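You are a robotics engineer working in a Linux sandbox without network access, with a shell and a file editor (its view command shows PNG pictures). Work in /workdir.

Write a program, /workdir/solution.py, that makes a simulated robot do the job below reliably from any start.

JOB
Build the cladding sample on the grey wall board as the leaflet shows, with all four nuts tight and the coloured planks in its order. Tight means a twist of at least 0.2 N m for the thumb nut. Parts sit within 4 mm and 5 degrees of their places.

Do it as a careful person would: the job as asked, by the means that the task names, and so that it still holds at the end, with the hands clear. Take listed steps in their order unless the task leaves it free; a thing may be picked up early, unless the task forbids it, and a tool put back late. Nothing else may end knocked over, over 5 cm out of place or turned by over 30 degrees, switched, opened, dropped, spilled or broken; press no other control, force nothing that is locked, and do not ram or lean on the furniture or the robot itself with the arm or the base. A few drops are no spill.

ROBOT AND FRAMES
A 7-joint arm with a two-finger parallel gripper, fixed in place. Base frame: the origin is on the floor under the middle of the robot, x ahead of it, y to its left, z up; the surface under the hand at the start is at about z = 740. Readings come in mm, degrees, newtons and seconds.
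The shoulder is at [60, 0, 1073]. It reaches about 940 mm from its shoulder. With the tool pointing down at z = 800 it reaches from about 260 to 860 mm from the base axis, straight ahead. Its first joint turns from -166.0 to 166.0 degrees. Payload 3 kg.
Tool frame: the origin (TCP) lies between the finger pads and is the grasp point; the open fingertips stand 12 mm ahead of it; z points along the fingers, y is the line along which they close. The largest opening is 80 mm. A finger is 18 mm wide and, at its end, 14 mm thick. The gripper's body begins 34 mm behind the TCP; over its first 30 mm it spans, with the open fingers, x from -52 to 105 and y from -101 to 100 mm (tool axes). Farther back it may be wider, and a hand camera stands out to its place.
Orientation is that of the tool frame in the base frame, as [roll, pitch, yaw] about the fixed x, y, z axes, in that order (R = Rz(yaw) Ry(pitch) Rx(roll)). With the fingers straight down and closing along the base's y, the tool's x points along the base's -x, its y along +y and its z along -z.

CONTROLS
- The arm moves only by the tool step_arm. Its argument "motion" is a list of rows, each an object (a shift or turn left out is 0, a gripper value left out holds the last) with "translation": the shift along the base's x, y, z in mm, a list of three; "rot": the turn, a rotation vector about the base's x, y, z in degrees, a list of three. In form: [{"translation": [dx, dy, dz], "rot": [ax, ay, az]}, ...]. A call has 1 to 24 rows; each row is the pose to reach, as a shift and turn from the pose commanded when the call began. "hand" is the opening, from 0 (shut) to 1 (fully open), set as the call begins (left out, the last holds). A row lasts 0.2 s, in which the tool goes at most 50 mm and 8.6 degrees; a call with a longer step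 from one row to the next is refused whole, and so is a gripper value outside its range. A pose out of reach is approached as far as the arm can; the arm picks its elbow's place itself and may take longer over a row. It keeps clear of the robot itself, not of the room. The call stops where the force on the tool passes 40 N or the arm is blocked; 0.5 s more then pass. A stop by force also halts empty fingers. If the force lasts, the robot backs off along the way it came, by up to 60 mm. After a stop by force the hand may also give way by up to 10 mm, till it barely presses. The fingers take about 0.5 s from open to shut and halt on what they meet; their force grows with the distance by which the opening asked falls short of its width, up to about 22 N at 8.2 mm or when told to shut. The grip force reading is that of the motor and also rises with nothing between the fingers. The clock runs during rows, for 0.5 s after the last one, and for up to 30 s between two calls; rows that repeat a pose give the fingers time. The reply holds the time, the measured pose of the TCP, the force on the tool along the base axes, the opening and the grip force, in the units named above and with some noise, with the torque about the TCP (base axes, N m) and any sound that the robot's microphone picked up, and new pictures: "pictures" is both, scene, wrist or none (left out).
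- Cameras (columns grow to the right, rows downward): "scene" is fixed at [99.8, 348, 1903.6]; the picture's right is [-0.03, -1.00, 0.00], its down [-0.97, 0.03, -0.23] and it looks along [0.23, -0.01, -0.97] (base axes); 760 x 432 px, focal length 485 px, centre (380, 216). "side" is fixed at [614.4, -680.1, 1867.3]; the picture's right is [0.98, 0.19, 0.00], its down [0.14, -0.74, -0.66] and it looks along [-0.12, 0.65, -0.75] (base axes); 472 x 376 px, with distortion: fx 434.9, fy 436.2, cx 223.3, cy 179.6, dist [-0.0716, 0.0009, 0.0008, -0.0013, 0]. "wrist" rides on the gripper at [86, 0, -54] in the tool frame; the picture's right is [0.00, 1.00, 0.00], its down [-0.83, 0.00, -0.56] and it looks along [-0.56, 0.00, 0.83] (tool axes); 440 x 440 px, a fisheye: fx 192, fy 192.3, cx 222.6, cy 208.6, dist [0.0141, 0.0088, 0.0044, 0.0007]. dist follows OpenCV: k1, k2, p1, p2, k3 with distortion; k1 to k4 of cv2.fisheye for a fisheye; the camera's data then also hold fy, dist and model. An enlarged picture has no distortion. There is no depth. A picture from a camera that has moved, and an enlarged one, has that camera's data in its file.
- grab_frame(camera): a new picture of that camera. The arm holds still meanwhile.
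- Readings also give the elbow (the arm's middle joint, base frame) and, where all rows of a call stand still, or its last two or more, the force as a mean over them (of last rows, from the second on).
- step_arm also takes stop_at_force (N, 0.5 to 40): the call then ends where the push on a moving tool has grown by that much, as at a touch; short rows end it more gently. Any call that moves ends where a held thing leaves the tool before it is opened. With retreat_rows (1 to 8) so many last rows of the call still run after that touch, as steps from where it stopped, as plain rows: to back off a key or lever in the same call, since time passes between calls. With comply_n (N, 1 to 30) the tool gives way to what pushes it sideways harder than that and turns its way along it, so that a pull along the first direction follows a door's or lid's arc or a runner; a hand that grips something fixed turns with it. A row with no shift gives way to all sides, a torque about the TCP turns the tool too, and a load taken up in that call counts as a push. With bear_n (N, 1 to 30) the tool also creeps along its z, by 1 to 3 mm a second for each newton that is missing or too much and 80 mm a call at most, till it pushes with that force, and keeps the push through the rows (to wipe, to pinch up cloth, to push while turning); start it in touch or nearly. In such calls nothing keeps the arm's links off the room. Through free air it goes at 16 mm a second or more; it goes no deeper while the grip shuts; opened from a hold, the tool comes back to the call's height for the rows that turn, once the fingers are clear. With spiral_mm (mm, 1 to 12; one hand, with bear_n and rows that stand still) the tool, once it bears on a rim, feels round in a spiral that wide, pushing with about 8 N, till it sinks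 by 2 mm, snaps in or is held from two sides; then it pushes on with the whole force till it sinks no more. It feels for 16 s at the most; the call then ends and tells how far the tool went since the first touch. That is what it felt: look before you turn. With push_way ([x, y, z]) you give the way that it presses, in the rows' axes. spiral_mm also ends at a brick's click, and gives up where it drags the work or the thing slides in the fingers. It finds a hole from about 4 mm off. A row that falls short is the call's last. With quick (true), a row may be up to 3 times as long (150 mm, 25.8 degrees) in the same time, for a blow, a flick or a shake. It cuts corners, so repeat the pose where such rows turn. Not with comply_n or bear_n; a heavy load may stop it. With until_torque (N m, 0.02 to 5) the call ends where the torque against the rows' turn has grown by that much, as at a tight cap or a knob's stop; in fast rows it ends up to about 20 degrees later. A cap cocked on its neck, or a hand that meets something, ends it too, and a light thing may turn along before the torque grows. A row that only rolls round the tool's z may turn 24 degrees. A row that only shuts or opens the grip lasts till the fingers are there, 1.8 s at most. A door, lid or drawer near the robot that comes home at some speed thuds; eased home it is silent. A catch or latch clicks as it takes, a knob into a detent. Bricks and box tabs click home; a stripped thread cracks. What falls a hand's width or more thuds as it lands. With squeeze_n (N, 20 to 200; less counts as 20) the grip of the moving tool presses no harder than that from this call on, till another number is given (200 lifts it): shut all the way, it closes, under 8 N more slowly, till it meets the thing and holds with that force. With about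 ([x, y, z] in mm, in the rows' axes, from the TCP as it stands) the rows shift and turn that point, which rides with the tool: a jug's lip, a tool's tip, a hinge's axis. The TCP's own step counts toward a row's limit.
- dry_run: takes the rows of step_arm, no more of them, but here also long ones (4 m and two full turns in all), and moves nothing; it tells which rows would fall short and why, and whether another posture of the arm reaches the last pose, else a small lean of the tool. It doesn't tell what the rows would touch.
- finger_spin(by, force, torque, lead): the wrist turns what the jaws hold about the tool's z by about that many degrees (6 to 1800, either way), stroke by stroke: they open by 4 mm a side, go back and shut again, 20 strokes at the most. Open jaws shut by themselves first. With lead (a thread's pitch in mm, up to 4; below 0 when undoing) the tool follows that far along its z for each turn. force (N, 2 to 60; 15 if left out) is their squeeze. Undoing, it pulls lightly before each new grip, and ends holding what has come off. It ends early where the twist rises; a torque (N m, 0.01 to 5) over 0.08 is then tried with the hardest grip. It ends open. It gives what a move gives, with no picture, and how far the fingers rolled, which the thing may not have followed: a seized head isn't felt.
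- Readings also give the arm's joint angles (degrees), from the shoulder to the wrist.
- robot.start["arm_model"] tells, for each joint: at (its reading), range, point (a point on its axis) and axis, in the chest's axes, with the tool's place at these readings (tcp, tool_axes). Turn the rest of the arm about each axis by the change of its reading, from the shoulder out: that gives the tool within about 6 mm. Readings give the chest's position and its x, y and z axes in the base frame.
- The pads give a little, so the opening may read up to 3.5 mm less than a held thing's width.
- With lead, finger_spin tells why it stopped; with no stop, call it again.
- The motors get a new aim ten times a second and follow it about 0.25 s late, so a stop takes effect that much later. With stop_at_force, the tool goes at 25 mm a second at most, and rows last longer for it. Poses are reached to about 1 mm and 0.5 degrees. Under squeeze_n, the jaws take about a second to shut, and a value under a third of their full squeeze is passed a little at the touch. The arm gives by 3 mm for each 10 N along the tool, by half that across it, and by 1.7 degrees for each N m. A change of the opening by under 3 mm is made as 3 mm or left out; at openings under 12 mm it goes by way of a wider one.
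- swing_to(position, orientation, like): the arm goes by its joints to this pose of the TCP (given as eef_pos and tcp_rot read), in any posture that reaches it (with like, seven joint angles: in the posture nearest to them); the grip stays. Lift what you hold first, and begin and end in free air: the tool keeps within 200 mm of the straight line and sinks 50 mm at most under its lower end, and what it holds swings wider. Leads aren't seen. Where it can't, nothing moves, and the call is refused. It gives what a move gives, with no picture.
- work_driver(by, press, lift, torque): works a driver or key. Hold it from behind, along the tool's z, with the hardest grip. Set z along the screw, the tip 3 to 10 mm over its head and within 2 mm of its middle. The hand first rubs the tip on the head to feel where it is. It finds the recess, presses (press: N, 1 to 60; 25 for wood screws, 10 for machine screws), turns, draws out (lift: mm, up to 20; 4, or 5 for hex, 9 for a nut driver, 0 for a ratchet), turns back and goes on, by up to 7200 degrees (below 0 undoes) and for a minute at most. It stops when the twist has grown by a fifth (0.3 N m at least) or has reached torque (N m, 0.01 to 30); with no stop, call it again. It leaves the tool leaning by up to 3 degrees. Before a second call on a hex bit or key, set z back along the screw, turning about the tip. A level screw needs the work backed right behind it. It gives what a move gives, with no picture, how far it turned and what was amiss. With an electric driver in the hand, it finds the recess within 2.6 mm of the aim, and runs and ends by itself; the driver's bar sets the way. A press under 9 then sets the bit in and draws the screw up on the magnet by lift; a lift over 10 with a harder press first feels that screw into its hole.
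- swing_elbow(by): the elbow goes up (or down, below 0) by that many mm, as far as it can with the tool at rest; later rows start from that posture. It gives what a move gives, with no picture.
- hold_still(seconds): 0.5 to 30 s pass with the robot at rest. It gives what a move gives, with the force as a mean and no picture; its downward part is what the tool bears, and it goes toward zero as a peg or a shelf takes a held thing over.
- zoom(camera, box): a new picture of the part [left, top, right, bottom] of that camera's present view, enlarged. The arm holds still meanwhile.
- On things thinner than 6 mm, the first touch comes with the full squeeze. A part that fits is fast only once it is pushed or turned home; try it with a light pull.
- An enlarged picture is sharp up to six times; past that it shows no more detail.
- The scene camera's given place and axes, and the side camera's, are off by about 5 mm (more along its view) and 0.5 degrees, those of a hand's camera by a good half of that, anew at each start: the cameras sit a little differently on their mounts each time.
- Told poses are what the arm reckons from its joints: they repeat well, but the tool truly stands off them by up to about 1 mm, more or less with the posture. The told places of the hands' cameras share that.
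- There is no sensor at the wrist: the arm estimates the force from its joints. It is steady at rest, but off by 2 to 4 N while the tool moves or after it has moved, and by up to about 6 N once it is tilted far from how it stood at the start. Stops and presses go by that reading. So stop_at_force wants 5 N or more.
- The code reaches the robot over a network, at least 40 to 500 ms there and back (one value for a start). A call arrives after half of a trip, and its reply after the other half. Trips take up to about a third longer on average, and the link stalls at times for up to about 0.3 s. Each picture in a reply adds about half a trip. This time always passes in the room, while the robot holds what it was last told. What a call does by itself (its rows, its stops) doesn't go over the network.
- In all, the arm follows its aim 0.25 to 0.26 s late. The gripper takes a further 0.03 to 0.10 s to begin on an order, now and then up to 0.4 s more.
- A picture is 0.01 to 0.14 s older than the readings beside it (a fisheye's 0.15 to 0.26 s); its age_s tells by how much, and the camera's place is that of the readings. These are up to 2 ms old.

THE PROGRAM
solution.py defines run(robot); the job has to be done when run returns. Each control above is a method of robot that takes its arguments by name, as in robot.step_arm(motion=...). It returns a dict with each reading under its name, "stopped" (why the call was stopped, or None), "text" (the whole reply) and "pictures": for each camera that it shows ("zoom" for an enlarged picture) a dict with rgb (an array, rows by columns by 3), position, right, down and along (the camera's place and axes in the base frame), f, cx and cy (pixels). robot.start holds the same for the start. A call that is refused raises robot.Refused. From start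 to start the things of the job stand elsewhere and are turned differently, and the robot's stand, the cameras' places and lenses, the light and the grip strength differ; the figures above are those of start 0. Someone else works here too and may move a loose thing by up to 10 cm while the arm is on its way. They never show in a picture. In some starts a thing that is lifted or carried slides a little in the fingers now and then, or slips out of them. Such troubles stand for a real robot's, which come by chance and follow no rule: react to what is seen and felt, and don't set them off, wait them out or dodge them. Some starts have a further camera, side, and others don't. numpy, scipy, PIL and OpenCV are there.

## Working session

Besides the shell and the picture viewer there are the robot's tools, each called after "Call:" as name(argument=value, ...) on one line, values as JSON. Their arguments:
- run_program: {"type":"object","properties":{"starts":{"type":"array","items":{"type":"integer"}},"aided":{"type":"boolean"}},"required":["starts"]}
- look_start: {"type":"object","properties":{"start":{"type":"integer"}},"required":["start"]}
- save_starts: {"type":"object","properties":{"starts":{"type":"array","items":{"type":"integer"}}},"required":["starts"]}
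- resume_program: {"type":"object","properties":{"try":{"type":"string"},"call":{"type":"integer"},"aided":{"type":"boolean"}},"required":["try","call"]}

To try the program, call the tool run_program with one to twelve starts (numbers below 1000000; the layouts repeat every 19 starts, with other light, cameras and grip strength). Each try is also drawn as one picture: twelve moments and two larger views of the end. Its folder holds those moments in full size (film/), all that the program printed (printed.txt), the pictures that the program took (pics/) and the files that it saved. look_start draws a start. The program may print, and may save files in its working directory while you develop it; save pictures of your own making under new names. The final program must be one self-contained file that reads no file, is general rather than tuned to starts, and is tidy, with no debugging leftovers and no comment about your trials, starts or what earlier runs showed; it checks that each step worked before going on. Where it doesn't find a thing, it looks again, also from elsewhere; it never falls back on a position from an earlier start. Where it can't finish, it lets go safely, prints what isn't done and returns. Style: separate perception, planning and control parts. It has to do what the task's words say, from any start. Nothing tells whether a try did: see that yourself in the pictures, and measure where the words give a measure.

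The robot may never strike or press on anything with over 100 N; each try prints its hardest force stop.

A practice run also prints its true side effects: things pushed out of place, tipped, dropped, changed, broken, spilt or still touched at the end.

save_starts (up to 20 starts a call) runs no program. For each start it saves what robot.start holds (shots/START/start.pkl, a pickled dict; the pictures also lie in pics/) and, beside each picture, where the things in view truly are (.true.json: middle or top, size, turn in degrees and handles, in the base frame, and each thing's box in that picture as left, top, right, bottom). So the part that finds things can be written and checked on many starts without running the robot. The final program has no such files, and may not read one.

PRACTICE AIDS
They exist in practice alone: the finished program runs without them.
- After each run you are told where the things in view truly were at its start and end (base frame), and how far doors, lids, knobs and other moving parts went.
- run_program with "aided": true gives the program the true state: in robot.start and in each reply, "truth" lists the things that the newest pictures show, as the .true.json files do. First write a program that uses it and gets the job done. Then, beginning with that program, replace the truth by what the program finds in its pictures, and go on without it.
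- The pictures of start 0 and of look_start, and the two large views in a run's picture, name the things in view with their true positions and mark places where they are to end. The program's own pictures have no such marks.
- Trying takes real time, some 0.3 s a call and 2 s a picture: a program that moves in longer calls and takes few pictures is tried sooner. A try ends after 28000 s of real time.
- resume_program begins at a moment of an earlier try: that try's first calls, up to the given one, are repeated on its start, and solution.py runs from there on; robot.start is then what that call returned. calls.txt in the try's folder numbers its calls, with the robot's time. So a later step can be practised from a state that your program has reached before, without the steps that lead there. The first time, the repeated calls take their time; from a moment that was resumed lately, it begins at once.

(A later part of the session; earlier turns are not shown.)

```bash
cd /workdir; ls; wc -l src/*.py dev/*.py dev/*.sh; cat dev/use.sh; cat solution.py; ls runs | tail -20
```

```text
dev
pics
runs
shots
solution.py
src
start0
   139 src/00_head.py
   311 src/10_shapes.py
   289 src/20_views.py
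   246 src/25_finding.py
    89 src/28_bench.py
   145 src/30_paths.py
   252 src/35_moves.py
    38 src/38_seats.py
   142 src/40_arm.py
   236 src/50_survey.py
   246 src/60_handling.py
   118 src/70_job.py
    28 dev/c1.py
    20 dev/c2.py
    20 dev/c3.py
     8 dev/cat.py
    17 dev/data.py
    54 dev/ex.py
    20 dev/layouts.py
    38 dev/lib.py
    13 dev/m.py
     9 dev/m1.py
    15 dev/m2.py
    25 dev/m3.py
    50 dev/m4.py
    11 dev/m5.py
    68 dev/meas.py
    40 dev/off.py
    16 dev/ortho0.py
    87 dev/spy.py
     9 dev/sv.py
    26 dev/t1.py
    16 dev/t10.py
     7 dev/t2.py
     9 dev/t3.py
     9 dev/t4.py
    34 dev/t5.py
     9 dev/t6.py
     2 dev/t7.py
    13 dev/t8.py
     6 dev/t9.py
    54 dev/xp.py
     1 dev/all.sh
     4 dev/use.sh
  2989 total
#!/bin/bash
# use.sh [runs/NNN_startX/s####.pkl]  -> dev wrapper as solution.py
if [ -n "$1" ]; then r=",resume='/workdir/$1'"; fi
printf "import sys; sys.path.insert(0,'/workdir/dev')\nimport spy\ndef run(robot): spy.main(robot$r)\n" > /workdir/solution.py
import sys; sys.path.insert(0,'/workdir/dev')
import spy
def run(robot): spy.main(robot)
020_start20
021_start20
022_start20
023_start20
024_start20
025_start20
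026_start20
027_start20
028_start38
028_start39
028_start40
028_start41
028_start42
028_start43
028_start44
028_start45
028_start46
028_start47
028_start48
028_start49
```

```bash
cd /workdir; cat src/00_head.py src/10_shapes.py
```

```text
"""Builds the cladding sample on the wall board in the order of the leaflet.

Lengths are in mm, angles in degrees, and poses are 4 x 4 matrices in the base frame.
The parts of this file: geometry, shapes, perception, planning, control, and the job itself.
"""
import copy
import functools
import itertools
from collections import namedtuple
from dataclasses import dataclass, field
from functools import cached_property

import cv2
import numpy as np
from scipy import ndimage
from scipy.optimize import least_squares
from scipy.spatial.transform import Rotation


# ======================================================================================
# Geometry
# ======================================================================================

UP = np.array([0.0, 0.0, 1.0])


def turn(axis, angle):
    """Pose of a pure turn about the axis 'x', 'y' or 'z'."""
    c, s = np.cos(np.radians(angle)), np.sin(np.radians(angle))
    i, j = {'x': (1, 2), 'y': (2, 0), 'z': (0, 1)}[axis]
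    pose = np.eye(4)
    pose[i, i], pose[i, j], pose[j, i], pose[j, j] = c, -s, s, c
    return pose


def shift(x=0.0, y=0.0, z=0.0):
    pose = np.eye(4)
    pose[:3, 3] = x, y, z
    return pose


def flat(x, y, z, yaw):
    return shift(x, y, z) @ turn('z', yaw)


def nudge(values):
    """Pose of a shift and a rotation vector."""
    pose = shift(*values[:3])
    pose[:3, :3] = Rotation.from_rotvec(values[3:], degrees=True).as_matrix()
    return pose


def inverse(pose):
    result = np.eye(4)
    result[:3, :3] = pose[:3, :3].T
    result[:3, 3] = -pose[:3, :3].T @ pose[:3, 3]
    return result


def transform(pose, points):
    return np.asarray(points, float) @ pose[:3, :3].T + pose[:3, 3]


def moved_to(pose, position):
    result = pose.copy()
    result[:3, 3] = position
    return result


def rotation_between(first, second):
    """Rotation vector, in base axes, that takes the first pose's axes to the second's."""
    return Rotation.from_matrix(second[:3, :3] @ first[:3, :3].T).as_rotvec(degrees=True)


def distance(first, second):
    return float(np.linalg.norm(first[:3, 3] - second[:3, 3]))


def angle_between(first, second):
    return float(np.linalg.norm(rotation_between(first, second)))


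def bearing(vector):
    return np.degrees(np.arctan2(vector[..., 1], vector[..., 0]))


def direction(angle):
    return np.array([np.cos(np.radians(angle)), np.sin(np.radians(angle)), 0.0])


def wrap(angle, middle=0.0):
    return (angle - middle + 180.0) % 360.0 - 180.0 + middle


def unit(vectors):
    return vectors / np.maximum(np.linalg.norm(vectors, axis=-1, keepdims=True), 1e-9)


def tool_pose(position, yaw, tilt=0.0):
    """Fingers down, the camera looking toward the yaw; a positive tilt raises the camera."""
    return flat(*position, yaw) @ turn('y', 180.0 + tilt)


def tool_yaw(pose):
    return bearing(pose[..., :3, 1]) - 90.0


def block_corners(block):
    return np.array(list(itertools.product(block[0:2], block[2:4], block[4:6])), float)


class Boxes:
    """The blocks (x0, x1, y0, y1, z0, z1) of several things, given as (pose, blocks) pairs."""

    def __init__(self, placed):
        placed = list(placed)
        self.owners = np.repeat(np.arange(len(placed)), [len(blocks) for _, blocks in placed])
        poses = np.array([pose for pose, _ in placed]).reshape(-1, 4, 4)[self.owners]
        blocks = np.vstack([np.zeros((0, 6))] + [blocks for _, blocks in placed])
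        self.axes = poses[:, :3, :3]
        self.halves = (blocks[:, 1::2] - blocks[:, 0::2]) / 2
        middles = blocks[:, 0::2] + self.halves
        self.centres = poses[:, :3, 3] + np.einsum('nij,nj->ni', self.axes, middles)
        self.extents = np.einsum('nij,nj->ni', np.abs(self.axes), self.halves)

    def gap(self, other, enough=30.0):
        """The smallest gap to the other boxes, by separating axes; negative if they overlap."""
        apart = np.abs(self.centres[:, None] - other.centres) - self.extents[:, None] - other.extents
        i, j = np.nonzero(apart.max(2) < enough)
        if not len(i):
            return enough
        mine, theirs = self.axes[i].transpose(0, 2, 1), other.axes[j].transpose(0, 2, 1)
        crossed = np.cross(mine[:, :, None], theirs[:, None, :]).reshape(-1, 9, 3)
        parallel = np.linalg.norm(crossed, axis=2, keepdims=True) < 0.01
        axes = np.concatenate([mine, theirs, np.where(parallel, UP, unit(crossed))], axis=1)
        gaps = (np.abs(axes @ (self.centres[i] - other.centres[j])[:, :, None])
                - np.abs(axes @ self.axes[i]) @ self.halves[i][:, :, None]
                - np.abs(axes @ other.axes[j]) @ other.halves[j][:, :, None])
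        return float(min(gaps.max(1).min(), enough))

# ======================================================================================
# Shapes of the kit's parts and of the hand
# ======================================================================================


class Shape:
    """A part made of blocks (x0, x1, y0, y1, z0, z1) with rounded edges, upright posts
    (x, y, radius, z0, z1, chamfer) and bores (x, y, radius, z0, z1). The hull is the set of
    blocks that stands for it in collision checks."""

    def __init__(self, blocks=(), posts=(), bores=(), hull=None, rounding=0.0, spacing=2.0):
        self.blocks = np.array(blocks, float).reshape(-1, 6)
        self.posts, self.bores = list(posts), list(bores)
        around_posts = [(x - r, x + r, y - r, y + r, z0, z1) for x, y, r, z0, z1, _ in posts]
        self.hull = np.array(list(blocks) + around_posts if hull is None else hull, float)
        self.corners = np.vstack([block_corners(block) for block in self.hull])
        self.middle = (self.corners.min(0) + self.corners.max(0)) / 2
        self.radius = np.linalg.norm(self.corners - self.middle, axis=1).max()
        self.rounding, self.spacing = rounding, spacing

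    def stray(self, first, second):
        """How far its farthest corner lies apart in two poses."""
        apart = transform(first, self.corners) - transform(second, self.corners)
        return float(np.linalg.norm(apart, axis=1).max())

    def fills(self, points, grow=0.0):
        """Which points lie in the shape, taken without its bores and hollows."""
        if len(self.blocks):
            return blocks_hold(self.hull, points, grow)
        return np.any([(np.linalg.norm(points[:, :2] - (x, y), axis=1) < radius + grow)
                       & (points[:, 2] > z0 - grow) & (points[:, 2] <= z1 + grow)
                       for x, y, radius, z0, z1, _ in self.posts], axis=0)

    @cached_property
    def _fixed_edges(self):
        """Points on the creases and rims: place, tangent, and the normals of the two faces
        that meet there (zero where the edge is not rounded)."""
        rows = []
        quadrants = np.array([(-1, -1), (-1, 1), (1, -1), (1, 1)])
        for block, axis in itertools.product(self.blocks, range(3)):
            low, high = block[0::2], block[1::2]
            count = int((high[axis] - low[axis]) / self.spacing)
            along, one, other = np.roll(np.eye(3), -axis, axis=0)
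            steps = low[axis] + (high[axis] - low[axis]) * (np.arange(count) + 0.5) / max(count, 1)
            for a, b in itertools.product((low, high), repeat=2):
                line = steps[:, None] * along + a * one + b * other
                filled = np.array([blocks_hold(self.blocks, line + 0.2 * (i * one + j * other))
                                   for i, j in quadrants]).T
                for point, around in zip(line, filled):
                    if around.sum() % 2:
                        i, j = -quadrants[around.argmax()] * (around.sum() == 1)
                        rows.append((point, along, i * one, j * other))
        rims = [(x, y, r, z) for x, y, r, z0, z1 in self.bores for z in (z0, z1)]
        for x, y, r, z0, z1, chamfer in self.posts:
            rims += [(x, y, r, z0), (x, y, r - chamfer, z1)]
        for x, y, radius, z in rims:
            count = max(10, int(4 * np.pi * radius / self.spacing))
            for out in (direction(360.0 * i / count) for i in range(count)):
                rows.append(((x, y, z) + radius * out, np.cross(UP, out), 0 * UP, 0 * UP))
        rows = np.array(rows)
        _, first = np.unique(np.round(rows[:, 0], 1), axis=0, return_index=True)
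        return rows[np.sort(first)].transpose(1, 0, 2)

    def outline(self, eye):
        """The edge points that an eye (in the part's frame) sees, with their tangents."""
        points, tangents, one, other = self._fixed_edges
        a, b = (((eye - points) * normal).sum(1, keepdims=True) for normal in (one, other))
        facing = unit(np.where(a * b > 0, one + other, np.abs(b) * one + np.abs(a) * other))
        points, tangents = [points], [tangents]
        inward = [self.rounding * (facing - one - other)]
        for x, y, radius, z0, z1, chamfer in self.posts:
            toward = eye - (x, y, eye[2])
            spread = np.degrees(np.arccos(min(1.0, radius / max(np.linalg.norm(toward), 1e-6))))
            heights = np.arange(z0 + 1.0, z1 - 0.9 - 1.5 * chamfer, self.spacing / 2)
            for side in (-spread, spread):
                foot = (x, y, 0.0) + radius * direction(bearing(toward) + side)
                points.append(foot + heights[:, None] * UP)
                tangents.append(np.tile(UP, (len(heights), 1)))
                inward.append(np.zeros((len(heights), 3)))
        points, tangents, inward = np.vstack(points), np.vstack(tangents), np.vstack(inward)
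        seen = ~self.hides(points, eye)
        return (points + inward)[seen], tangents[seen]

    def hides(self, points, eye):
        hidden = blocks_hide(self.blocks, points, eye)
        ray = eye - points
        rise = np.where(np.abs(ray[:, 2]) < 1e-6, 1e-6, ray[:, 2])
        for x, y, radius, z0, z1, chamfer in self.posts:
            faces = np.array([[z0 + 0.1], [z1 - 0.1 - 1.5 * chamfer]])
            ends = np.clip((faces - points[:, 2]) / rise, 0.0, 1.0)
            offset = points[:, :2] - (x, y)
            nearest = -(offset * ray[:, :2]).sum(1) / np.maximum((ray[:, :2] ** 2).sum(1), 1e-9)
            nearest = np.clip(nearest, ends.min(0), ends.max(0))
            miss = np.linalg.norm(offset + nearest[:, None] * ray[:, :2], axis=1)
            hidden |= (ends[0] != ends[1]) & (miss < radius - 0.1)
        return hidden


class Group:
    """Shapes, given as (pose, shape) pairs, that move as one and hide each other."""

    def __init__(self, members):
        self.members = list(members)
        self.corners = np.vstack([transform(pose, shape.corners) for pose, shape in self.members])
        self.middle = self.corners.mean(0)
        self.radius = np.linalg.norm(self.corners - self.middle, axis=1).max()

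    def outline(self, eye):
        all_points, all_tangents = [], []
        for index, (pose, shape) in enumerate(self.members):
            points, tangents = shape.outline(transform(inverse(pose), eye))
            points, tangents = transform(pose, points), tangents @ pose[:3, :3].T
            for other_pose, other in self.members[:index] + self.members[index + 1:]:
                back = inverse(other_pose)
                seen = ~other.hides(transform(back, points), transform(back, eye))
                points, tangents = points[seen], tangents[seen]
            all_points.append(points)
            all_tangents.append(tangents)
        return np.vstack(all_points), np.vstack(all_tangents)


def blocks_hold(blocks, points, grow=0.0):
    points = points[:, None, :]
    return ((points > blocks[:, 0::2] - grow) & (points < blocks[:, 1::2] + grow)).all(2).any(1)


def blocks_hide(blocks, points, eye, grow=-0.05):
    """Which of the points an eye cannot see for the blocks."""
    ray = (eye - points)[:, None, :]
    ray = np.where(np.abs(ray) < 1e-6, 1e-6, ray)
    low = (blocks[:, 0::2] - grow - points[:, None, :]) / ray
    high = (blocks[:, 1::2] + grow - points[:, None, :]) / ray
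    enter = np.maximum(np.minimum(low, high).max(2), 0.0)
    leave = np.minimum(np.maximum(low, high).min(2), 1.0)
    return (enter < leave).any(1)


def _notched(length, notches, width):
    """The stretches of an edge of this length that lie between its notches."""
    cuts = sorted(side * x + half for x in notches for side in (-1, 1)
                  for half in (-width / 2, width / 2))
    cuts = [-length / 2] + cuts + [length / 2]
    return list(zip(cuts[0::2], cuts[1::2]))


@functools.cache
def _slab(width):
    return Shape(blocks=[(-130, 130, -width / 2, width / 2, 0, 40)],
                 bores=[(i * 55, 0, 4, 0, 40) for i in (-1, 1)])


def shape_in_grip(kind, opening):
    """The soft slab is squeezed to the fingers' opening all along its length."""
    return _slab(round(2 * opening) / 2) if kind is SLABS else kind.shape


TABLE_Z = 740.0
FULL_OPENING, FINGER_TIP = 80.0, 12.0
CORNERS = [(-1, 1), (1, 1), (-1, -1), (1, -1)]
STUD_X, STUD_Y, STUD_HEIGHT, STUD_PITCH = 90.0, 98.0, 24.0, 1.25
BOARD_THICKNESS = 20.0
BRACKET_PIN = (0.0, -30.5, 40.0)
PLANK_PLACES = (-99.0, -33.0, 33.0, 99.0)

# The board's frame lies in its top face; every other part's lies under its middle.
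BOARD = Shape(
    blocks=[(-150, 150, -125, 125, -BOARD_THICKNESS, 0)],
    posts=[(i * STUD_X, j * STUD_Y, 4, 0, STUD_HEIGHT, 1.2) for i, j in CORNERS]
    + [(i * STUD_X, j * 73, 3, 0, 17, 1.0) for i, j in CORNERS]
    + [(i * 55, 0, 3, 0, 34, 1.0) for i in (-1, 1)],
    rounding=1.0)
PAD = Shape(
    blocks=[(-20, 20, -29, 29, 0, 10)],
    bores=[(0, 9, 4.4, 0, 10), (0, -16, 3.5, 0, 10)],
    rounding=0.8)
BRACKET = Shape(
    blocks=[(-20, 20, -15.5, 42.5, 0, 4), (-20, 20, -19.5, -15.5, 0, 40),
            (-20, 20, -42.5, -19.5, 36, 40)],
    posts=[(0, -30.5, 3, 40, 49, 1.0)],
    bores=[(0, 22.5, 4.3, 0, 4), (0, -2.5, 3.3, 0, 4)],
    rounding=0.8)
NUT = Shape(
    posts=[(0, 0, 8, 0, 6, 0), (0, 0, 13.5, 6, 17, 0)],
    bores=[(0, 0, 4.3, 0, 17)],
    hull=[(-13, 13, -13, 13, 0, 17)])
SLAB = _slab(52.0)
RAIL = Shape(
    blocks=[(-140, 140, -11, 11, 0, 3)]
    + [(-140, 140, y, y + 3, 3, 14) for y in (-11, 8)]
    + [(x0, x1, y, y + 3, 14, 24) for y in (-11, 8)
       for x0, x1 in _notched(280, (10.5, 55.5, 76.5, 121.5), 5.4)],
    bores=[(i * 90, 0, 4, 0, 3) for i in (-1, 1)],
    hull=[(-140, 140, -11, 11, 0, 24)])
PLANK = Shape(
    blocks=[(-75, 75, -24, 24, 17, 20)]
    + [(-75, 75, y, y + 3, 4, 17) for y in (-24, 21)]
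    + [(x0, x1, y, y + 3, 0, 4) for y in (-24, 21) for x0, x1 in _notched(150, (45,), 26)],
    hull=[(-75, 75, -24, 24, 0, 20)])

# The leaflet's frame lies under the middle of its lower edge, with y up the leaning sheet.
LEAFLET = Shape(blocks=[(-213, 213, 0, 305, -2, 0)], hull=[(-216, 216, -3, 310, -260, 2)],
                spacing=4.0)
LEAFLET_LEAN = turn('x', 60.0)
DRAWING_MIDDLE, DRAWING_HALF = np.array([153.0, 67.0, 0.0]), np.array([45.5, 38.0, 0.0])


@dataclass(eq=False)
class Kind:
    """A kind of part. It looks the same in so many turns about its z, and on its way down it
    meets its pins or notches at the entry height over its seat. A pinch is a point of the part
    for the fingertips, the bearing along which they close, the width there, and how much worse
    it is than the best pinch. A press is a point on which they can bear to drag it. On a soft
    part the fingers close only by its give; on the others they are told to shut."""

    name: str
    shape: Shape
    paint: str
    count: int = 1
    turns: int = 2
    entry: float = 0.0
    pinches: tuple = ()
    presses: tuple = ()
    give: float = FULL_OPENING


def _pinches_along(offsets, height, width):
    return [((side * x, 0, height), 90, width, 2.0 * x / offsets[-1])
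            for x in offsets for side in ((-1, 1) if x else (1,))]


WALL_BOARD = Kind('wall board', BOARD, 'grey')
PADS = Kind(
    'pad', PAD, 'blue', count=4, turns=1, entry=24.0,
    pinches=[((0, 0, 9), 0, 40, 0.0), ((0, -14, 9), 0, 40, 0.5), ((0, 14, 9), 0, 40, 0.5),
             ((0, 0, 9), 90, 58, 0.7), ((0, 0, 12), 0, 40, 1.5)],
    presses=list(itertools.product((-7, 0, 7), (-15, 0, 15), (10,))))
BRACKETS = Kind(
    'bracket', BRACKET, 'grey', count=4, turns=1, entry=14.0,
    pinches=[((0, -19, 28), 0, 40, 0.0), ((0, -31, 37), 0, 40, 2.0)]
    + [((0, -30.5, 48), yaw, 6, 6.0) for yaw in range(0, 180, 15)],
    presses=list(itertools.product((-7, 0, 7), (12, 22, 32), (4,))))
NUTS = Kind(
    'thumb nut', NUT, 'brass', count=4, turns=12,
    pinches=[((0, 0, 15), yaw, 27, 0.0) for yaw in range(0, 180, 30)],
    presses=[(0, 0, 17)])
SLABS = Kind(
    'slab', SLAB, 'yellow', entry=34.0, give=7.0,
    pinches=_pinches_along((0, 25, 60, 100), 28, 52),
    presses=list(itertools.product((-85, -25, 25, 85), (-13, 0, 13), (40,))))
RAILS = Kind(
    'rail', RAIL, 'grey', count=2, entry=9.0,
    pinches=_pinches_along((0, 33, 66, 105, 128), 17, 22))
PLANKS = [Kind(
    f'{paint} plank', PLANK, paint, entry=14.0,
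    pinches=_pinches_along((0, 20, 45, 62), 17, 48),
    presses=list(itertools.product((-50, -25, 0, 25, 50), (-8, 0, 8), (20,))))
    for paint in ('white', 'green', 'red', 'black')]
KIT = [SLABS, *PLANKS, RAILS, BRACKETS, PADS, NUTS]


@dataclass(eq=False)
class Part:
    """A part at a pose, with how well it matched and the pixels per mm it was seen at."""

    kind: Kind
    pose: np.ndarray
    match: float = 1.0
    detail: float = 0.0

    @property
    def solid(self):
        return self.pose, self.kind.shape.hull

    @property
    def middle(self):
        return transform(self.pose, self.kind.shape.middle)

    def overlaps(self, other):
        return Boxes([self.solid]).gap(Boxes([other.solid])) < -2.0


def finger_blocks(opening):
    """The two fingers in the tool frame, as steps that thicken toward the hand."""
    steps = [(9.0, 14.0, -4, FINGER_TIP), (9.5, 16.5, -10, -4), (10.0, 20.0, -17, -10),
             (10.5, 26.5, -34, -17)]
    half = opening / 2
    return np.array([(-x, x, *sorted((side * half, side * (half + thickness))), z0, z1)
                     for side in (-1, 1) for x, thickness, z0, z1 in steps])


class FingerMarks:
    """The crisp edges of the two black finger pads, in the tool frame."""

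    middle = np.zeros(3)

    def __init__(self, opening):
        lines = [((8.3, 2.0, 10.1), (8.3, 8.5, 10.1)), ((8.3, 9.5, -4.0), (8.3, 9.5, 8.6)),
                 ((-8.3, 2.0, -5.5), (-8.3, 7.0, -5.5)), ((-7.3, 8.05, -5.5), (5.3, 8.05, -5.5))]
        lines = np.array(lines) + (0, opening / 2, 0)
        lines = np.vstack([lines, lines * (1, -1, 1)])
        self.points = np.vstack([np.linspace(start, end, 10) for start, end in lines])
        self.tangents = np.repeat(unit(lines[:, 1] - lines[:, 0]), 10, axis=0)

    def outline(self, eye):
        return self.points, self.tangents


PALM = np.array([(-22, 22, -102, 102, -42, -34), (-32, 32, -103, 103, -100, -42)], float)
HAND_BODY = np.vstack([PALM, (-58, 108, -60, 60, -110, -41), (-60, 60, -60, 60, -290, -100)])
```

```bash
cd /workdir; cat src/20_views.py; cat src/25_finding.py
```

```text
# ======================================================================================
# Perception: pictures, and fitting a shape's edges to them
# ======================================================================================

EDGE_BINS = 8


def told_camera(picture):
    """The camera's pose as the robot tells it."""
    axes = np.column_stack([picture['right'], picture['down'], picture['along']])
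    left, _, right = np.linalg.svd(axes)
    pose = shift(*picture['position'])
    pose[:3, :3] = left @ right
    return pose


class Lens:
    """Maps points in a camera's frame to pixels."""

    def __init__(self, picture):
        self.focal = np.array([picture['f'], picture.get('fy', picture['f'])], float)
        self.centre = np.array([picture['cx'], picture['cy']], float) - 0.5
        self.dist = picture.get('dist')
        self.fisheye = picture.get('model') == 'fisheye'
        self.size = np.array(picture['rgb'].shape[1::-1])

    def pixels(self, points):
        side, depth = points[..., :2], points[..., 2:]
        if self.fisheye:
            radius = np.maximum(np.linalg.norm(side, axis=-1, keepdims=True), 1e-9)
            angle = np.arctan2(radius, depth)
            side = side / radius * angle * np.polyval([*self.dist[::-1], 1.0], angle ** 2)
        else:
            side = side / np.maximum(depth, 1e-3)
            if self.dist is not None:
                square = np.minimum((side ** 2).sum(-1, keepdims=True), 2.0)
                side = side * (1.0 + self.dist[0] * square + self.dist[1] * square ** 2)
        return self.centre + self.focal * side

    def rays(self, pixels):
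        """Directions in the camera's frame for pixels of a fisheye."""
        side = (pixels - self.centre) / self.focal
        angle = bent = np.minimum(np.linalg.norm(side, axis=-1, keepdims=True), 1.25)
        for _ in range(4):
            angle = bent / np.polyval([*self.dist[::-1], 1.0], angle ** 2)
        return np.concatenate([unit(side) * np.sin(angle), np.cos(angle)], axis=-1)

    def covers(self, pixels, border=0.0):
        inside = ((pixels >= border) & (pixels <= self.size - 1 - border)).all(-1)
        if self.fisheye:
            inside &= np.linalg.norm(pixels - self.centre, axis=-1) < 0.48 * self.size[0] - border
        return inside


class View:
    """A picture with its camera's pose. Screens are (pose, blocks) that hide what is behind."""

    def __init__(self, picture, camera, screens=(), tool=None):
        self.rgb = np.asarray(picture['rgb'])
        self.lens = Lens(picture)
        self.camera = camera
        self.screens = list(screens)
        self.tool = tool
        self._responses = {}

    @property
    def eye(self):
        return self.camera[:3, 3]

    def without_screens(self):
        view = copy.copy(self)
        view.screens = []
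        return view

    def project(self, points):
        return self.lens.pixels((points - self.eye) @ self.camera[:3, :3])

    def scale(self, point):
        """Pixels per mm at this point, across the line of sight."""
        across = unit(np.cross(point - self.eye, self.camera[:3, 1]))
        return float(np.linalg.norm(self.project(point + across) - self.project(point)))

    def sees(self, points, screens=(), border=3.0):
        seen = self.lens.covers(self.project(points), border)
        for pose, blocks in [*self.screens, *screens]:
            back = inverse(pose)
            seen[seen] = ~blocks_hide(blocks, transform(back, points[seen]),
                                      transform(back, self.eye), grow=0.3)
        return seen

    def normals(self, points, tangents):
        """Pixels of the edge points, and the edges' normals there."""
        pixels = self.project(points)
        along = unit(self.project(points + 0.05 * tangents) - pixels)
        return pixels, along[:, ::-1] * (-1.0, 1.0)

    @cached_property
    def levels(self):
        return cv2.GaussianBlur(self.rgb.astype(np.float32), (0, 0), 0.7)

    def sample(self, image, pixels):
        pixels = pixels.astype(np.float32)
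        return cv2.remap(image, pixels[..., 0], pixels[..., 1], cv2.INTER_LINEAR,
                         borderMode=cv2.BORDER_REPLICATE)

    def response(self, reach):
        """For each edge direction, how clearly such an edge lies within reach pixels."""
        if reach not in self._responses:
            smooth = 90.0 * np.log(cv2.GaussianBlur(self.levels, (0, 0), 0.8) + 25.0)
            gx = cv2.Sobel(smooth, cv2.CV_32F, 1, 0) / 8
            gy = cv2.Sobel(smooth, cv2.CV_32F, 0, 1) / 8
            plain, skew = (gx * gx - gy * gy).sum(2), 2 * (gx * gy).sum(2)
            size = np.hypot(plain, skew) + 1e-6
            strength = size / (size + 9.0)
            kernel = cv2.getStructuringElement(cv2.MORPH_ELLIPSE, (2 * reach + 1,) * 2)
            maps = []
            for angle in np.arange(EDGE_BINS) * 2 * np.pi / EDGE_BINS:
                aligned = np.maximum((plain * np.cos(angle) + skew * np.sin(angle)) / size, 0)
                spread = cv2.dilate((strength * aligned ** 3).astype(np.float32), kernel)
                maps.append(cv2.GaussianBlur(spread, (0, 0), 0.4 + 0.5 * reach))
            self._responses[reach] = np.stack(maps)
        return self._responses[reach]

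    def find_edges(self, pixels, normals, reach):
        """For each pixel, the offset along its normal to the best edge, and a weight."""
        steps = np.arange(-reach - 1.0, reach + 1.01, 0.5)
        line = pixels[:, None] + normals[:, None] * steps[:, None]
        along = normals[:, None, ::-1] * (1.0, -1.0)
        profile = sum(self.sample(self.levels, line + k * along) for k in (-1.5, 0, 1.5)) / 3
        slope = np.linalg.norm(profile[:, 2:] - profile[:, :-2], axis=2)
        slope *= 90.0 / (profile.mean((1, 2))[:, None] + 25.0)
        before, here, after = slope[:, :-2], slope[:, 1:-1], slope[:, 2:]
        steps = steps[2:-2]
        merit = np.where((here >= before) & (here >= after), here, 0.0)
        merit = merit * np.exp(-(steps / reach) ** 2)
        best = np.arange(len(pixels)), merit.argmax(1)
        bend = np.minimum(before[best] - 2 * here[best] + after[best], -1e-6)
        offset = steps[best[1]] + 0.25 * np.clip((before[best] - after[best]) / bend, -2, 2)
        return offset, np.clip((here[best] - 2.0) / 8.0, 0.0, 1.0) * (merit[best] > 0)


Fit = namedtuple('Fit', 'pose support count')
ON_TABLE = (20.0, 20.0, 0.0, 0.0, 0.0, 20.0)


def visible_edges(view, shape, pose, screens=(), most=None):
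    """The shape's edge points and tangents (in its own frame) that the view can show."""
    points, tangents = shape.outline(transform(inverse(pose), view.eye))
    seen = view.sees(transform(pose, points), screens)
    points, tangents = points[seen], tangents[seen]
    if most and len(points) > most:
        chosen = np.linspace(0, len(points) - 1, most).astype(int)
        points, tangents = points[chosen], tangents[chosen]
    return points, tangents


def best_shift(view, shape, poses, shifts, step, screens=()):
    """Tries each pose with each shift (a grid of that step); gives the best score and pose."""
    best = (0.0, poses[0])
    width, height = view.lens.size
    for pose in poses:
        points, tangents = visible_edges(view, shape, pose, screens, most=220)
        if len(points) < 12:
            continue
        points = transform(pose, points)
        _, normals = view.normals(points, tangents @ pose[:3, :3].T)
        bins = np.round(np.arctan2(normals[:, 1], normals[:, 0]) / np.pi * EDGE_BINS).astype(int)
        response = view.response(int(np.clip(0.6 * step * view.scale(points.mean(0)), 1, 8)))
        pixels = np.round(view.project(points + shifts[:, None])).astype(int)
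        scores = response[bins % EDGE_BINS, np.clip(pixels[..., 1], 0, height - 1),
                          np.clip(pixels[..., 0], 0, width - 1)].mean(1)
        if scores.max() > best[0]:
            best = (float(scores.max()), shift(*shifts[scores.argmax()]) @ pose)
    return best


def grid(span, step, first=(1, 0, 0), second=(0, 1, 0)):
    """Shifts on a square grid spanned by two directions."""
    values = np.arange(-int(span / step), int(span / step) + 1) * step
    return np.array([a * np.asarray(first) + b * np.asarray(second)
                     for a in values for b in values], float)


def edge_targets(view, shape, pose, reach, screens=()):
    """Pairs the shape's edge points with the edges found near them in the picture."""
    points, tangents = visible_edges(view, shape, pose, screens, most=900)
    if not len(points):
        return points, np.zeros((0, 2)), np.zeros((0, 2)), np.zeros(0)
    pixels, normals = view.normals(transform(pose, points), tangents @ pose[:3, :3].T)
    offsets, weights = view.find_edges(pixels, normals, reach)
    return points, pixels + normals * offsets[:, None], normals, weights


def fit_pose(views, shape, pose, freedom=ON_TABLE, frame=None, screens=(), slack=1.5):
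    """Refines a pose that is right to within slack mm. The freedom gives, for the three shifts
    and turns along the frame's axes (the base's if left out), how far each may plausibly go."""
    pivot = moved_to(np.eye(4) if frame is None else frame, transform(pose, shape.middle))
    free = np.flatnonzero(freedom)
    spread = np.array(freedom, float)[free]

    def posed(values):
        full = np.zeros(6)
        full[free] = values
        return pivot @ nudge(full) @ inverse(pivot) @ pose

    def misses(values, targets):
        placed = posed(values)
        return [((view.project(transform(placed, points)) - pixels) * normals).sum(1)
                for view, (points, pixels, normals, _) in zip(views, targets)]

    def residuals(values, targets):
        weighted = [miss * target[3] for miss, target in zip(misses(values, targets), targets)]
        return np.concatenate(weighted + [values / spread])

    values = np.zeros(len(free))
    widest = np.clip(slack * max(view.scale(pivot[:3, 3]) for view in views), 2.5, 12.0)
    for reach in np.geomspace(widest, 2.5, 4):
        targets = [edge_targets(view, shape, posed(values), reach, screens) for view in views]
        values = least_squares(residuals, values, args=(targets,), loss='cauchy',
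                               f_scale=reach / 4, max_nfev=12).x
    near = np.abs(np.concatenate(misses(values, targets))) < 1.5
    weights = np.concatenate([target[3] for target in targets])
    support = float(np.mean(near & (weights > 0.15))) if len(near) else 0.0
    return Fit(posed(values), support, len(near))


def calibrate_camera(views, board):
    """From views of the board with the hand turned different ways: the correction to the hand
    camera's pose (in its own frame), and the board's pose. The views are corrected too."""
    cameras = [view.camera for view in views]
    spread = np.array([4.0, 4.0, 4.0, 0.6, 0.6, 0.6, 20.0, 20.0, 5.0])

    def apply(values):
        for view, camera in zip(views, cameras):
            view.camera = camera @ nudge(values[:6])
        return board @ flat(values[6], values[7], 0.0, values[8])

    def residuals(values, targets):
        placed = apply(values)
        return np.concatenate([
            ((view.project(transform(placed, points)) - pixels) * normals).sum(1) * weights
            for view, (points, pixels, normals, weights) in zip(views, targets)] + [values / spread])

    values = np.zeros(9)
    for reach in (None, 5.0, 3.0, 2.5):
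        placed = apply(values)
        if reach is None:
            guesses = [fit_pose([view], BOARD, locate_near(view, BOARD, placed, 12.0, 2.0)).pose
                       for view in views]
        else:
            guesses = [placed] * len(views)
        targets = [edge_targets(view, BOARD, guess, reach or 2.5)
                   for view, guess in zip(views, guesses)]
        values = least_squares(residuals, values, args=(targets,), loss='cauchy',
                               f_scale=(reach or 8.0) / 4, max_nfev=30).x
    return nudge(values[:6]), apply(values)


def locate_fingers(view, opening):
    """Where the fingers truly are, as a pose in the frame of the tool as it is told."""
    marks, bare = FingerMarks(opening), view.without_screens()
    shifts = grid(3.6, 0.3, view.tool[:3, 1], view.camera[:3, 1])
    guess = best_shift(bare, marks, [view.tool], shifts, 0.3)[1]
    fit = fit_pose([bare], marks, guess, (2, 2, 1, 0, 0, 1), view.tool, slack=1.0)
    return Fit(inverse(view.tool) @ fit.pose, fit.support, fit.count)


def locate_near(view, shape, pose, span, swing, screens=()):
    """The best match for a shape lying within span mm and swing degrees of the pose."""
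    step = max(1.0, span / 8)
    middle = transform(pose, shape.middle)
    count = int(np.ceil(np.radians(swing) * shape.radius / (1.5 * step)))
    poses = [flat(*middle, yaw) @ shift(*-middle) @ pose
             for yaw in np.linspace(-swing, swing, 2 * count + 1)]
    return best_shift(view, shape, poses, grid(span, step), step, screens)[1]


def locate_in_hand(view, held, opening):
    """Where the held part sits in the tool frame, after it may have slid or swung between the
    fingers."""
    shape, tool = shape_in_grip(held.kind, opening), view.tool
    swings = np.linspace(-30.0, 30.0, 2 * int(shape.radius / 7.0) + 1)
    poses = [tool @ shift(z=5.0) @ turn('y', swing) @ shift(z=-5.0) @ held.pose for swing in swings]
    slid = best_shift(view, shape, poses, grid(14.0, 2.0, tool[:3, 0], tool[:3, 2]), 2.0)[1]
    fits = [fit_pose([view], shape, guess, (3.0, 0.5, 3.0, 0.0, 5.0, 0.5), tool, slack=2.0)
            for guess in (tool @ held.pose, slid)]
    fit = fits[fits[1].support > fits[0].support + 0.03]
    return fit._replace(pose=inverse(tool) @ fit.pose)


# ======================================================================================
# Perception: colours, and finding things on the table
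# ======================================================================================

# Log ratios of red and of blue to green, against the grey of the hand.
TINTS = {'table': (0.20, -0.14), 'grey': (0.0, 0.0), 'blue': (-0.50, 0.52),
         'green': (-0.34, -0.18), 'red': (0.78, -0.15), 'yellow': (0.15, -0.56)}
LEAST_MATCH = 0.5
PALM_PATCH = grid(10.0, 2.0, (0, 3, 0), (0, 0, 0.5)) + (30.0, 0.0, -52.0)


def tint_and_light(levels):
    logs = np.log(levels + 8.0)
    return logs[..., [0, 2]] - logs[..., 1:2], logs.mean(-1)


def soft_step(values):
    return 0.5 + 0.5 * np.tanh(values)


class Overhead:
    """A whole wrist picture, sorted by paint and laid out on a grid as if seen from straight
    above. A layer of it shows rightly what lies at that layer's height over the table."""

    def __init__(self, view, screens=(), cell=2.0, centre=None, radius=None):
        self.view, self.screens, self.cell = view, list(screens), cell
        self.centre = view.eye if centre is None else centre
        self.radius = radius or 1.35 * (view.eye[2] - TABLE_Z)
        steps = np.arange(-self.radius - 130.0, self.radius + 131.0, cell)
        x, y = np.meshgrid(self.centre[0] + steps, self.centre[1] + steps, indexing='ij')
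        self.points = np.dstack([x, y, np.full_like(x, TABLE_Z)])
        self.paints = self._sort_paints()
        self._pixels, self._layers = {}, {}

    def _open_pixels(self):
        """Where the picture shows the table's plane, not hidden by any screen."""
        view = self.view
        pixels = np.dstack(np.meshgrid(*(np.arange(1.5, size, 4.0) for size in view.lens.size)))
        rays = view.lens.rays(pixels).reshape(-1, 3) @ view.camera[:3, :3].T
        ends = view.eye + rays * (TABLE_Z - view.eye[2]) / np.minimum(rays[:, 2:], -0.05)
        seen = (view.sees(ends, self.screens) & (rays[:, 2] < -0.3)).reshape(pixels.shape[:2])
        seen &= view.lens.covers(pixels, 4.0)
        return cv2.resize(seen.astype(np.float32), view.rgb.shape[1::-1]) > 0.9

    def _sort_paints(self):
        view, seen = self.view, self._open_pixels()
        tint, light = tint_and_light(view.levels)
        tint -= np.median(view.sample(tint, view.project(transform(view.tool, PALM_PATCH))[None])[0], 0)
        misses = np.stack([np.linalg.norm(tint - wanted, axis=2) for wanted in TINTS.values()])
        tablelike = seen & (misses[0] < 0.1)
        if tablelike.any():
            misses[0] = np.linalg.norm(tint - np.median(tint[tablelike], axis=0), axis=2)
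        shares = np.exp(-(misses - misses.min(0)) / 0.04)
        paints = dict(zip(TINTS, shares / shares.sum(0)))
        paints['sure table'] = seen & (misses[0] < 0.08)
        light -= np.median(light[paints['sure table'] if paints['sure table'].any() else seen])
        bright = soft_step((light - 0.58) / 0.12)
        paints.update(white=paints['grey'] * bright, black=paints['grey'] * (1.0 - bright), seen=1.0,
                      brass=np.maximum(paints['yellow'], soft_step((light - 0.9) / 0.12)))
        return {name: (share * seen).astype(np.float32) for name, share in paints.items()}

    def layer(self, paint, height=0.0):
        height = 4.0 * round(height / 4.0)
        if height not in self._pixels:
            self._pixels[height] = self.view.project(self.points + height * UP)
        if (paint, height) not in self._layers:
            self._layers[paint, height] = self.view.sample(self.paints[paint], self._pixels[height])
        return self._layers[paint, height]

    def share(self, paint, points):
        """How much of these points shows the paint."""
        return float(self.view.sample(self.paints[paint], self.view.project(points)[None]).mean())

    def is_near(self, points):
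        return np.linalg.norm((points - self.centre)[..., :2], axis=-1) < self.radius

    def matches(self, paint, stencil, table, stride, yaws):
        """Places on the table where the stencil may fit the paint, with score and yaw for each."""
        on_table = table.holds(self.points)
        levels, level_of = np.unique(4.0 * np.round(stencil.inside[:, 2] / 4.0), return_inverse=True)
        layers = [self.layer(paint, level) for level in levels]
        shown = (ndimage.uniform_filter(layers[0], 7) > 0.3) & on_table & self.is_near(self.points)
        places = stride * np.argwhere(shown[::stride, ::stride])
        stack = np.stack(layers + [np.minimum(self.layer(paint), layers[-1])]) * on_table
        points = np.vstack([stencil.inside, stencil.around])
        border = int(np.linalg.norm(points, axis=1).max() / self.cell) + 2
        stack = np.pad(stack, ((0, 0), (border, border), (border, border)))
        strides = np.array([stack.shape[2], 1])
        starts = (places + border) @ strides
        planes = np.r_[level_of, np.full(len(stencil.around), len(levels))] * stack[0].size
        weights = np.r_[np.full(len(stencil.inside), 1.0 / len(stencil.inside)),
                        np.full(len(stencil.around), -1.0 / len(stencil.around))].astype(np.float32)
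        offsets = [np.round(transform(turn('z', yaw), points)[:, :2] / self.cell).astype(int)
                   @ strides + planes for yaw in yaws]
        scores = np.array([stack.take(starts[:, None] + offset) @ weights for offset in offsets])
        return self.points[tuple(places.T)], scores.max(0), yaws[scores.argmax(0)]


Stencil = namedtuple('Stencil', 'rest inside around')


def make_stencil(shape, rest, most=110):
    """Points on the upper and lower faces of a shape resting on the table, and points around it."""
    rest = shift(*-transform(rest, shape.middle)[:2], -transform(rest, shape.corners)[:, 2].min()) @ rest
    cells = grid(shape.radius + 12.0, 2.0)
    heights = np.arange(1.0, transform(rest, shape.corners)[:, 2].max(), 2.0)
    filled = np.array([shape.fills(transform(inverse(rest), cells + z * UP)) for z in heights])
    covered = filled.any(0).reshape(int(np.sqrt(len(cells))), -1)
    depth = (ndimage.distance_transform_edt(covered) - ndimage.distance_transform_edt(~covered)).ravel()
    faces = heights[filled.argmax(0)], heights[::-1][filled[::-1].argmax(0)]
    inside = np.vstack([(cells + face[:, None] * UP)[depth > 1.5] for face in faces])
    shuffle = np.random.default_rng(0).permutation
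    return Stencil(rest, shuffle(inside)[:most], shuffle(cells[np.abs(depth + 3.5) < 1.0])[:most])


@functools.cache
def upright_stencil(kind):
    return make_stencil(kind.shape, np.eye(4))


def refine(view, kind, pose, span, screens=()):
    """The edge fit of a part near the pose, tried either way round if its ends differ."""
    middle = transform(pose, kind.shape.middle)
    swing = 0.0 if kind is NUTS else min(8.0, np.degrees(span / kind.shape.radius))
    poses = [pose] + [flat(*middle, 180.0) @ shift(*-middle) @ pose] * (kind.turns == 1)
    fits = [fit_pose([view], kind.shape, locate_near(view, kind.shape, guess, span, swing, screens),
                     screens=screens) for guess in poses]
    return max(fits, key=lambda fit: fit.support)


def candidates(overhead, table, kind, stencil):
    """Parts of this kind that both the colours and the edges of the picture speak for."""
    view, stride = overhead.view, 4 if kind is WALL_BOARD else 2
    span = {1: 360.0, 2: 180.0}.get(kind.turns, 0.1)
    yaws = np.arange(0.0, span, np.degrees(3.0 * stride / kind.shape.radius))
    points, scores, yaws = overhead.matches(kind.paint, stencil, table, stride, yaws)
    for _ in range(kind.count + 3):
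        if not len(scores) or scores.max() < 0.55:
            return
        index = scores.argmax()
        pose = flat(*points[index], yaws[index])
        fit = refine(view, kind, pose @ stencil.rest, 3.0 * stride, overhead.screens)
        match = float(scores[index] * fit.support)
        if match > LEAST_MATCH and overhead.share('seen', transform(pose, stencil.inside)) > 0.8:
            yield Part(kind, fit.pose, match, view.scale(points[index]))
        offsets = transform(inverse(flat(*points[index], yaws[index])), points)
        scores[(np.abs(offsets) < np.abs(stencil.around).max(0) + 6.0).all(1)] = 0.0


def find_parts(overhead, table, kinds):
    """The parts that the picture shows standing on the table; of overlapping ones the best."""
    found = []
    options = [part for kind in kinds for part in candidates(overhead, table, kind, upright_stencil(kind))]
    for part in sorted(options, key=lambda part: -part.match):
        if not any(part.overlaps(other) for other in found):
            found.append(part)
    return found


def find_leaflet(overhead, table):
    """The pose of the leaflet, which stands on the table and faces the robot."""
    across = np.linspace(-208.0, 208.0, 27)
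    sheet = transform(LEAFLET_LEAN, [(x, y, 0.0) for x in across for y in (5.0, 14.0, 60.0, 120.0)])
    around = np.array([(x, -8.0, 0.0) for x in across] + [(side * 222.0, y, 0.0) for side in (-1, 1)
                                                          for y in np.arange(0.0, 30.0, 4.0)])
    yaws = bearing(table.pose[:3, 0]) + np.arange(-45.0, 45.0, 1.5)
    points, scores, yaws = overhead.matches('white', Stencil(None, sheet, around), table, 2, yaws)
    if not len(scores) or scores.max() < 0.4:
        return None
    pose = flat(*points[scores.argmax()], yaws[scores.argmax()]) @ LEAFLET_LEAN
    return fit_pose([overhead.view], LEAFLET, pose, screens=overhead.screens).pose


def align_leaflet(view, leaflet):
    """The leaflet's pose, shifted so that its drawing from above lies where the picture has it."""
    light = tint_and_light(view.levels)[1]
    rim = np.array([(x, y, 0.0) for x in (-1, -0.3, 0.3, 1) for y in (-1, -0.3, 0.3, 1)
                    if 1 in (abs(x), abs(y))])
    slips = grid(24.0, 1.0)
    paper, board = (view.sample(light, view.project(transform(
        leaflet, slips[:, None] + DRAWING_MIDDLE + rim * (DRAWING_HALF + step)))) for step in (2.0, -3.0))
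    return leaflet @ shift(*slips[np.argmax(paper.mean(1) - board.mean(1) - board.std(1))])


def read_order(view, leaflet):
    """The planks from left to right as the leaflet's drawing from above shows them, or None."""
    patch = grid(3.0, 1.5, (1, 0, 0), (0, 4, 0)) + DRAWING_MIDDLE
    stripes = np.array([patch + (x * DRAWING_HALF[0] / 150.0, 0.0, 0.0) for x in PLANK_PLACES])
    tints, lights = tint_and_light(view.sample(view.levels, view.project(transform(leaflet, stripes))))
    redness, lights = tints[..., 0].mean(1), lights.mean(1)
    green, *plain, red = np.argsort(redness)
    black, white = sorted(plain, key=lambda place: lights[place])
    if min(np.diff(np.sort(redness))[[0, 2]]) < 0.12 or lights[white] < lights[black] + 0.6:
        return None
    places = {'white': white, 'green': green, 'red': red, 'black': black}
    return sorted(PLANKS, key=lambda kind: places[kind.paint])


@dataclass
class Table:
    """The table top: its frame has y pointing away from the robot. The walls are given by the
    directions, in that frame, of the edges at which they stand."""

    pose: np.ndarray
    half: np.ndarray
    walls: tuple = ((-1, 0), (1, 0), (0, 1))

    def holds(self, points, margin=0.0):
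        return (np.abs(transform(inverse(self.pose), points)[..., :2]) < self.half - margin).all(-1)

    def spot(self, x, y, z=0.0):
        """A point over the table, with x and y from -1 to 1 between its edges."""
        return transform(self.pose, (x * self.half[0], y * self.half[1], z))


def find_table(views, footprints=()):
    """The rectangle that the table's colour fills in these whole wrist pictures, together with
    the footprints (tables themselves) of large things that are known to stand on it."""
    overheads = [Overhead(view, cell=5.0, centre=SHOULDER, radius=1200.0) for view in views]
    votes = sum(overhead.layer('sure table') for overhead in overheads)
    looks = sum(overhead.layer('seen') for overhead in overheads)
    region = ndimage.binary_opening(ndimage.uniform_filter(votes - 0.55 * looks, 3) > 0.05,
                                    iterations=2)
    for footprint in footprints:
        region |= footprint.holds(overheads[0].points)
    labels, count = ndimage.label(ndimage.binary_dilation(region, iterations=8))
    if not count:
        return None
    region &= labels == 1 + np.argmax(ndimage.sum(region, labels, range(1, count + 1)))
    centre, size, yaw = cv2.minAreaRect(overheads[0].points[region][:, :2].astype(np.float32))
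    quarters = round(wrap(bearing(np.array(centre) - SHOULDER[:2]) - 90.0 - yaw) / 90.0)
    return Table(flat(*centre, TABLE_Z, yaw + 90.0 * quarters), np.roll(size, quarters) / 2 + 3.0)


def is_open_side(views, table, side):
    """Whether the pictures show the room beyond this end of the table, rather than a plain wall."""
    beyond = np.array([table.spot(side, y, z) for y in np.linspace(-0.9, 0.7, 40)
                       for z in (30.0, 60.0, 90.0)])
    view = min(views, key=lambda view: np.linalg.norm(view.eye - beyond.mean(0)))
    beyond = beyond[view.sees(beyond, border=8.0)]
    if len(beyond) < 60:
        return False
    lights = view.sample(tint_and_light(view.levels)[1], view.project(beyond)[None])
    return np.ptp(np.percentile(lights, (5, 95))) > 0.6
```

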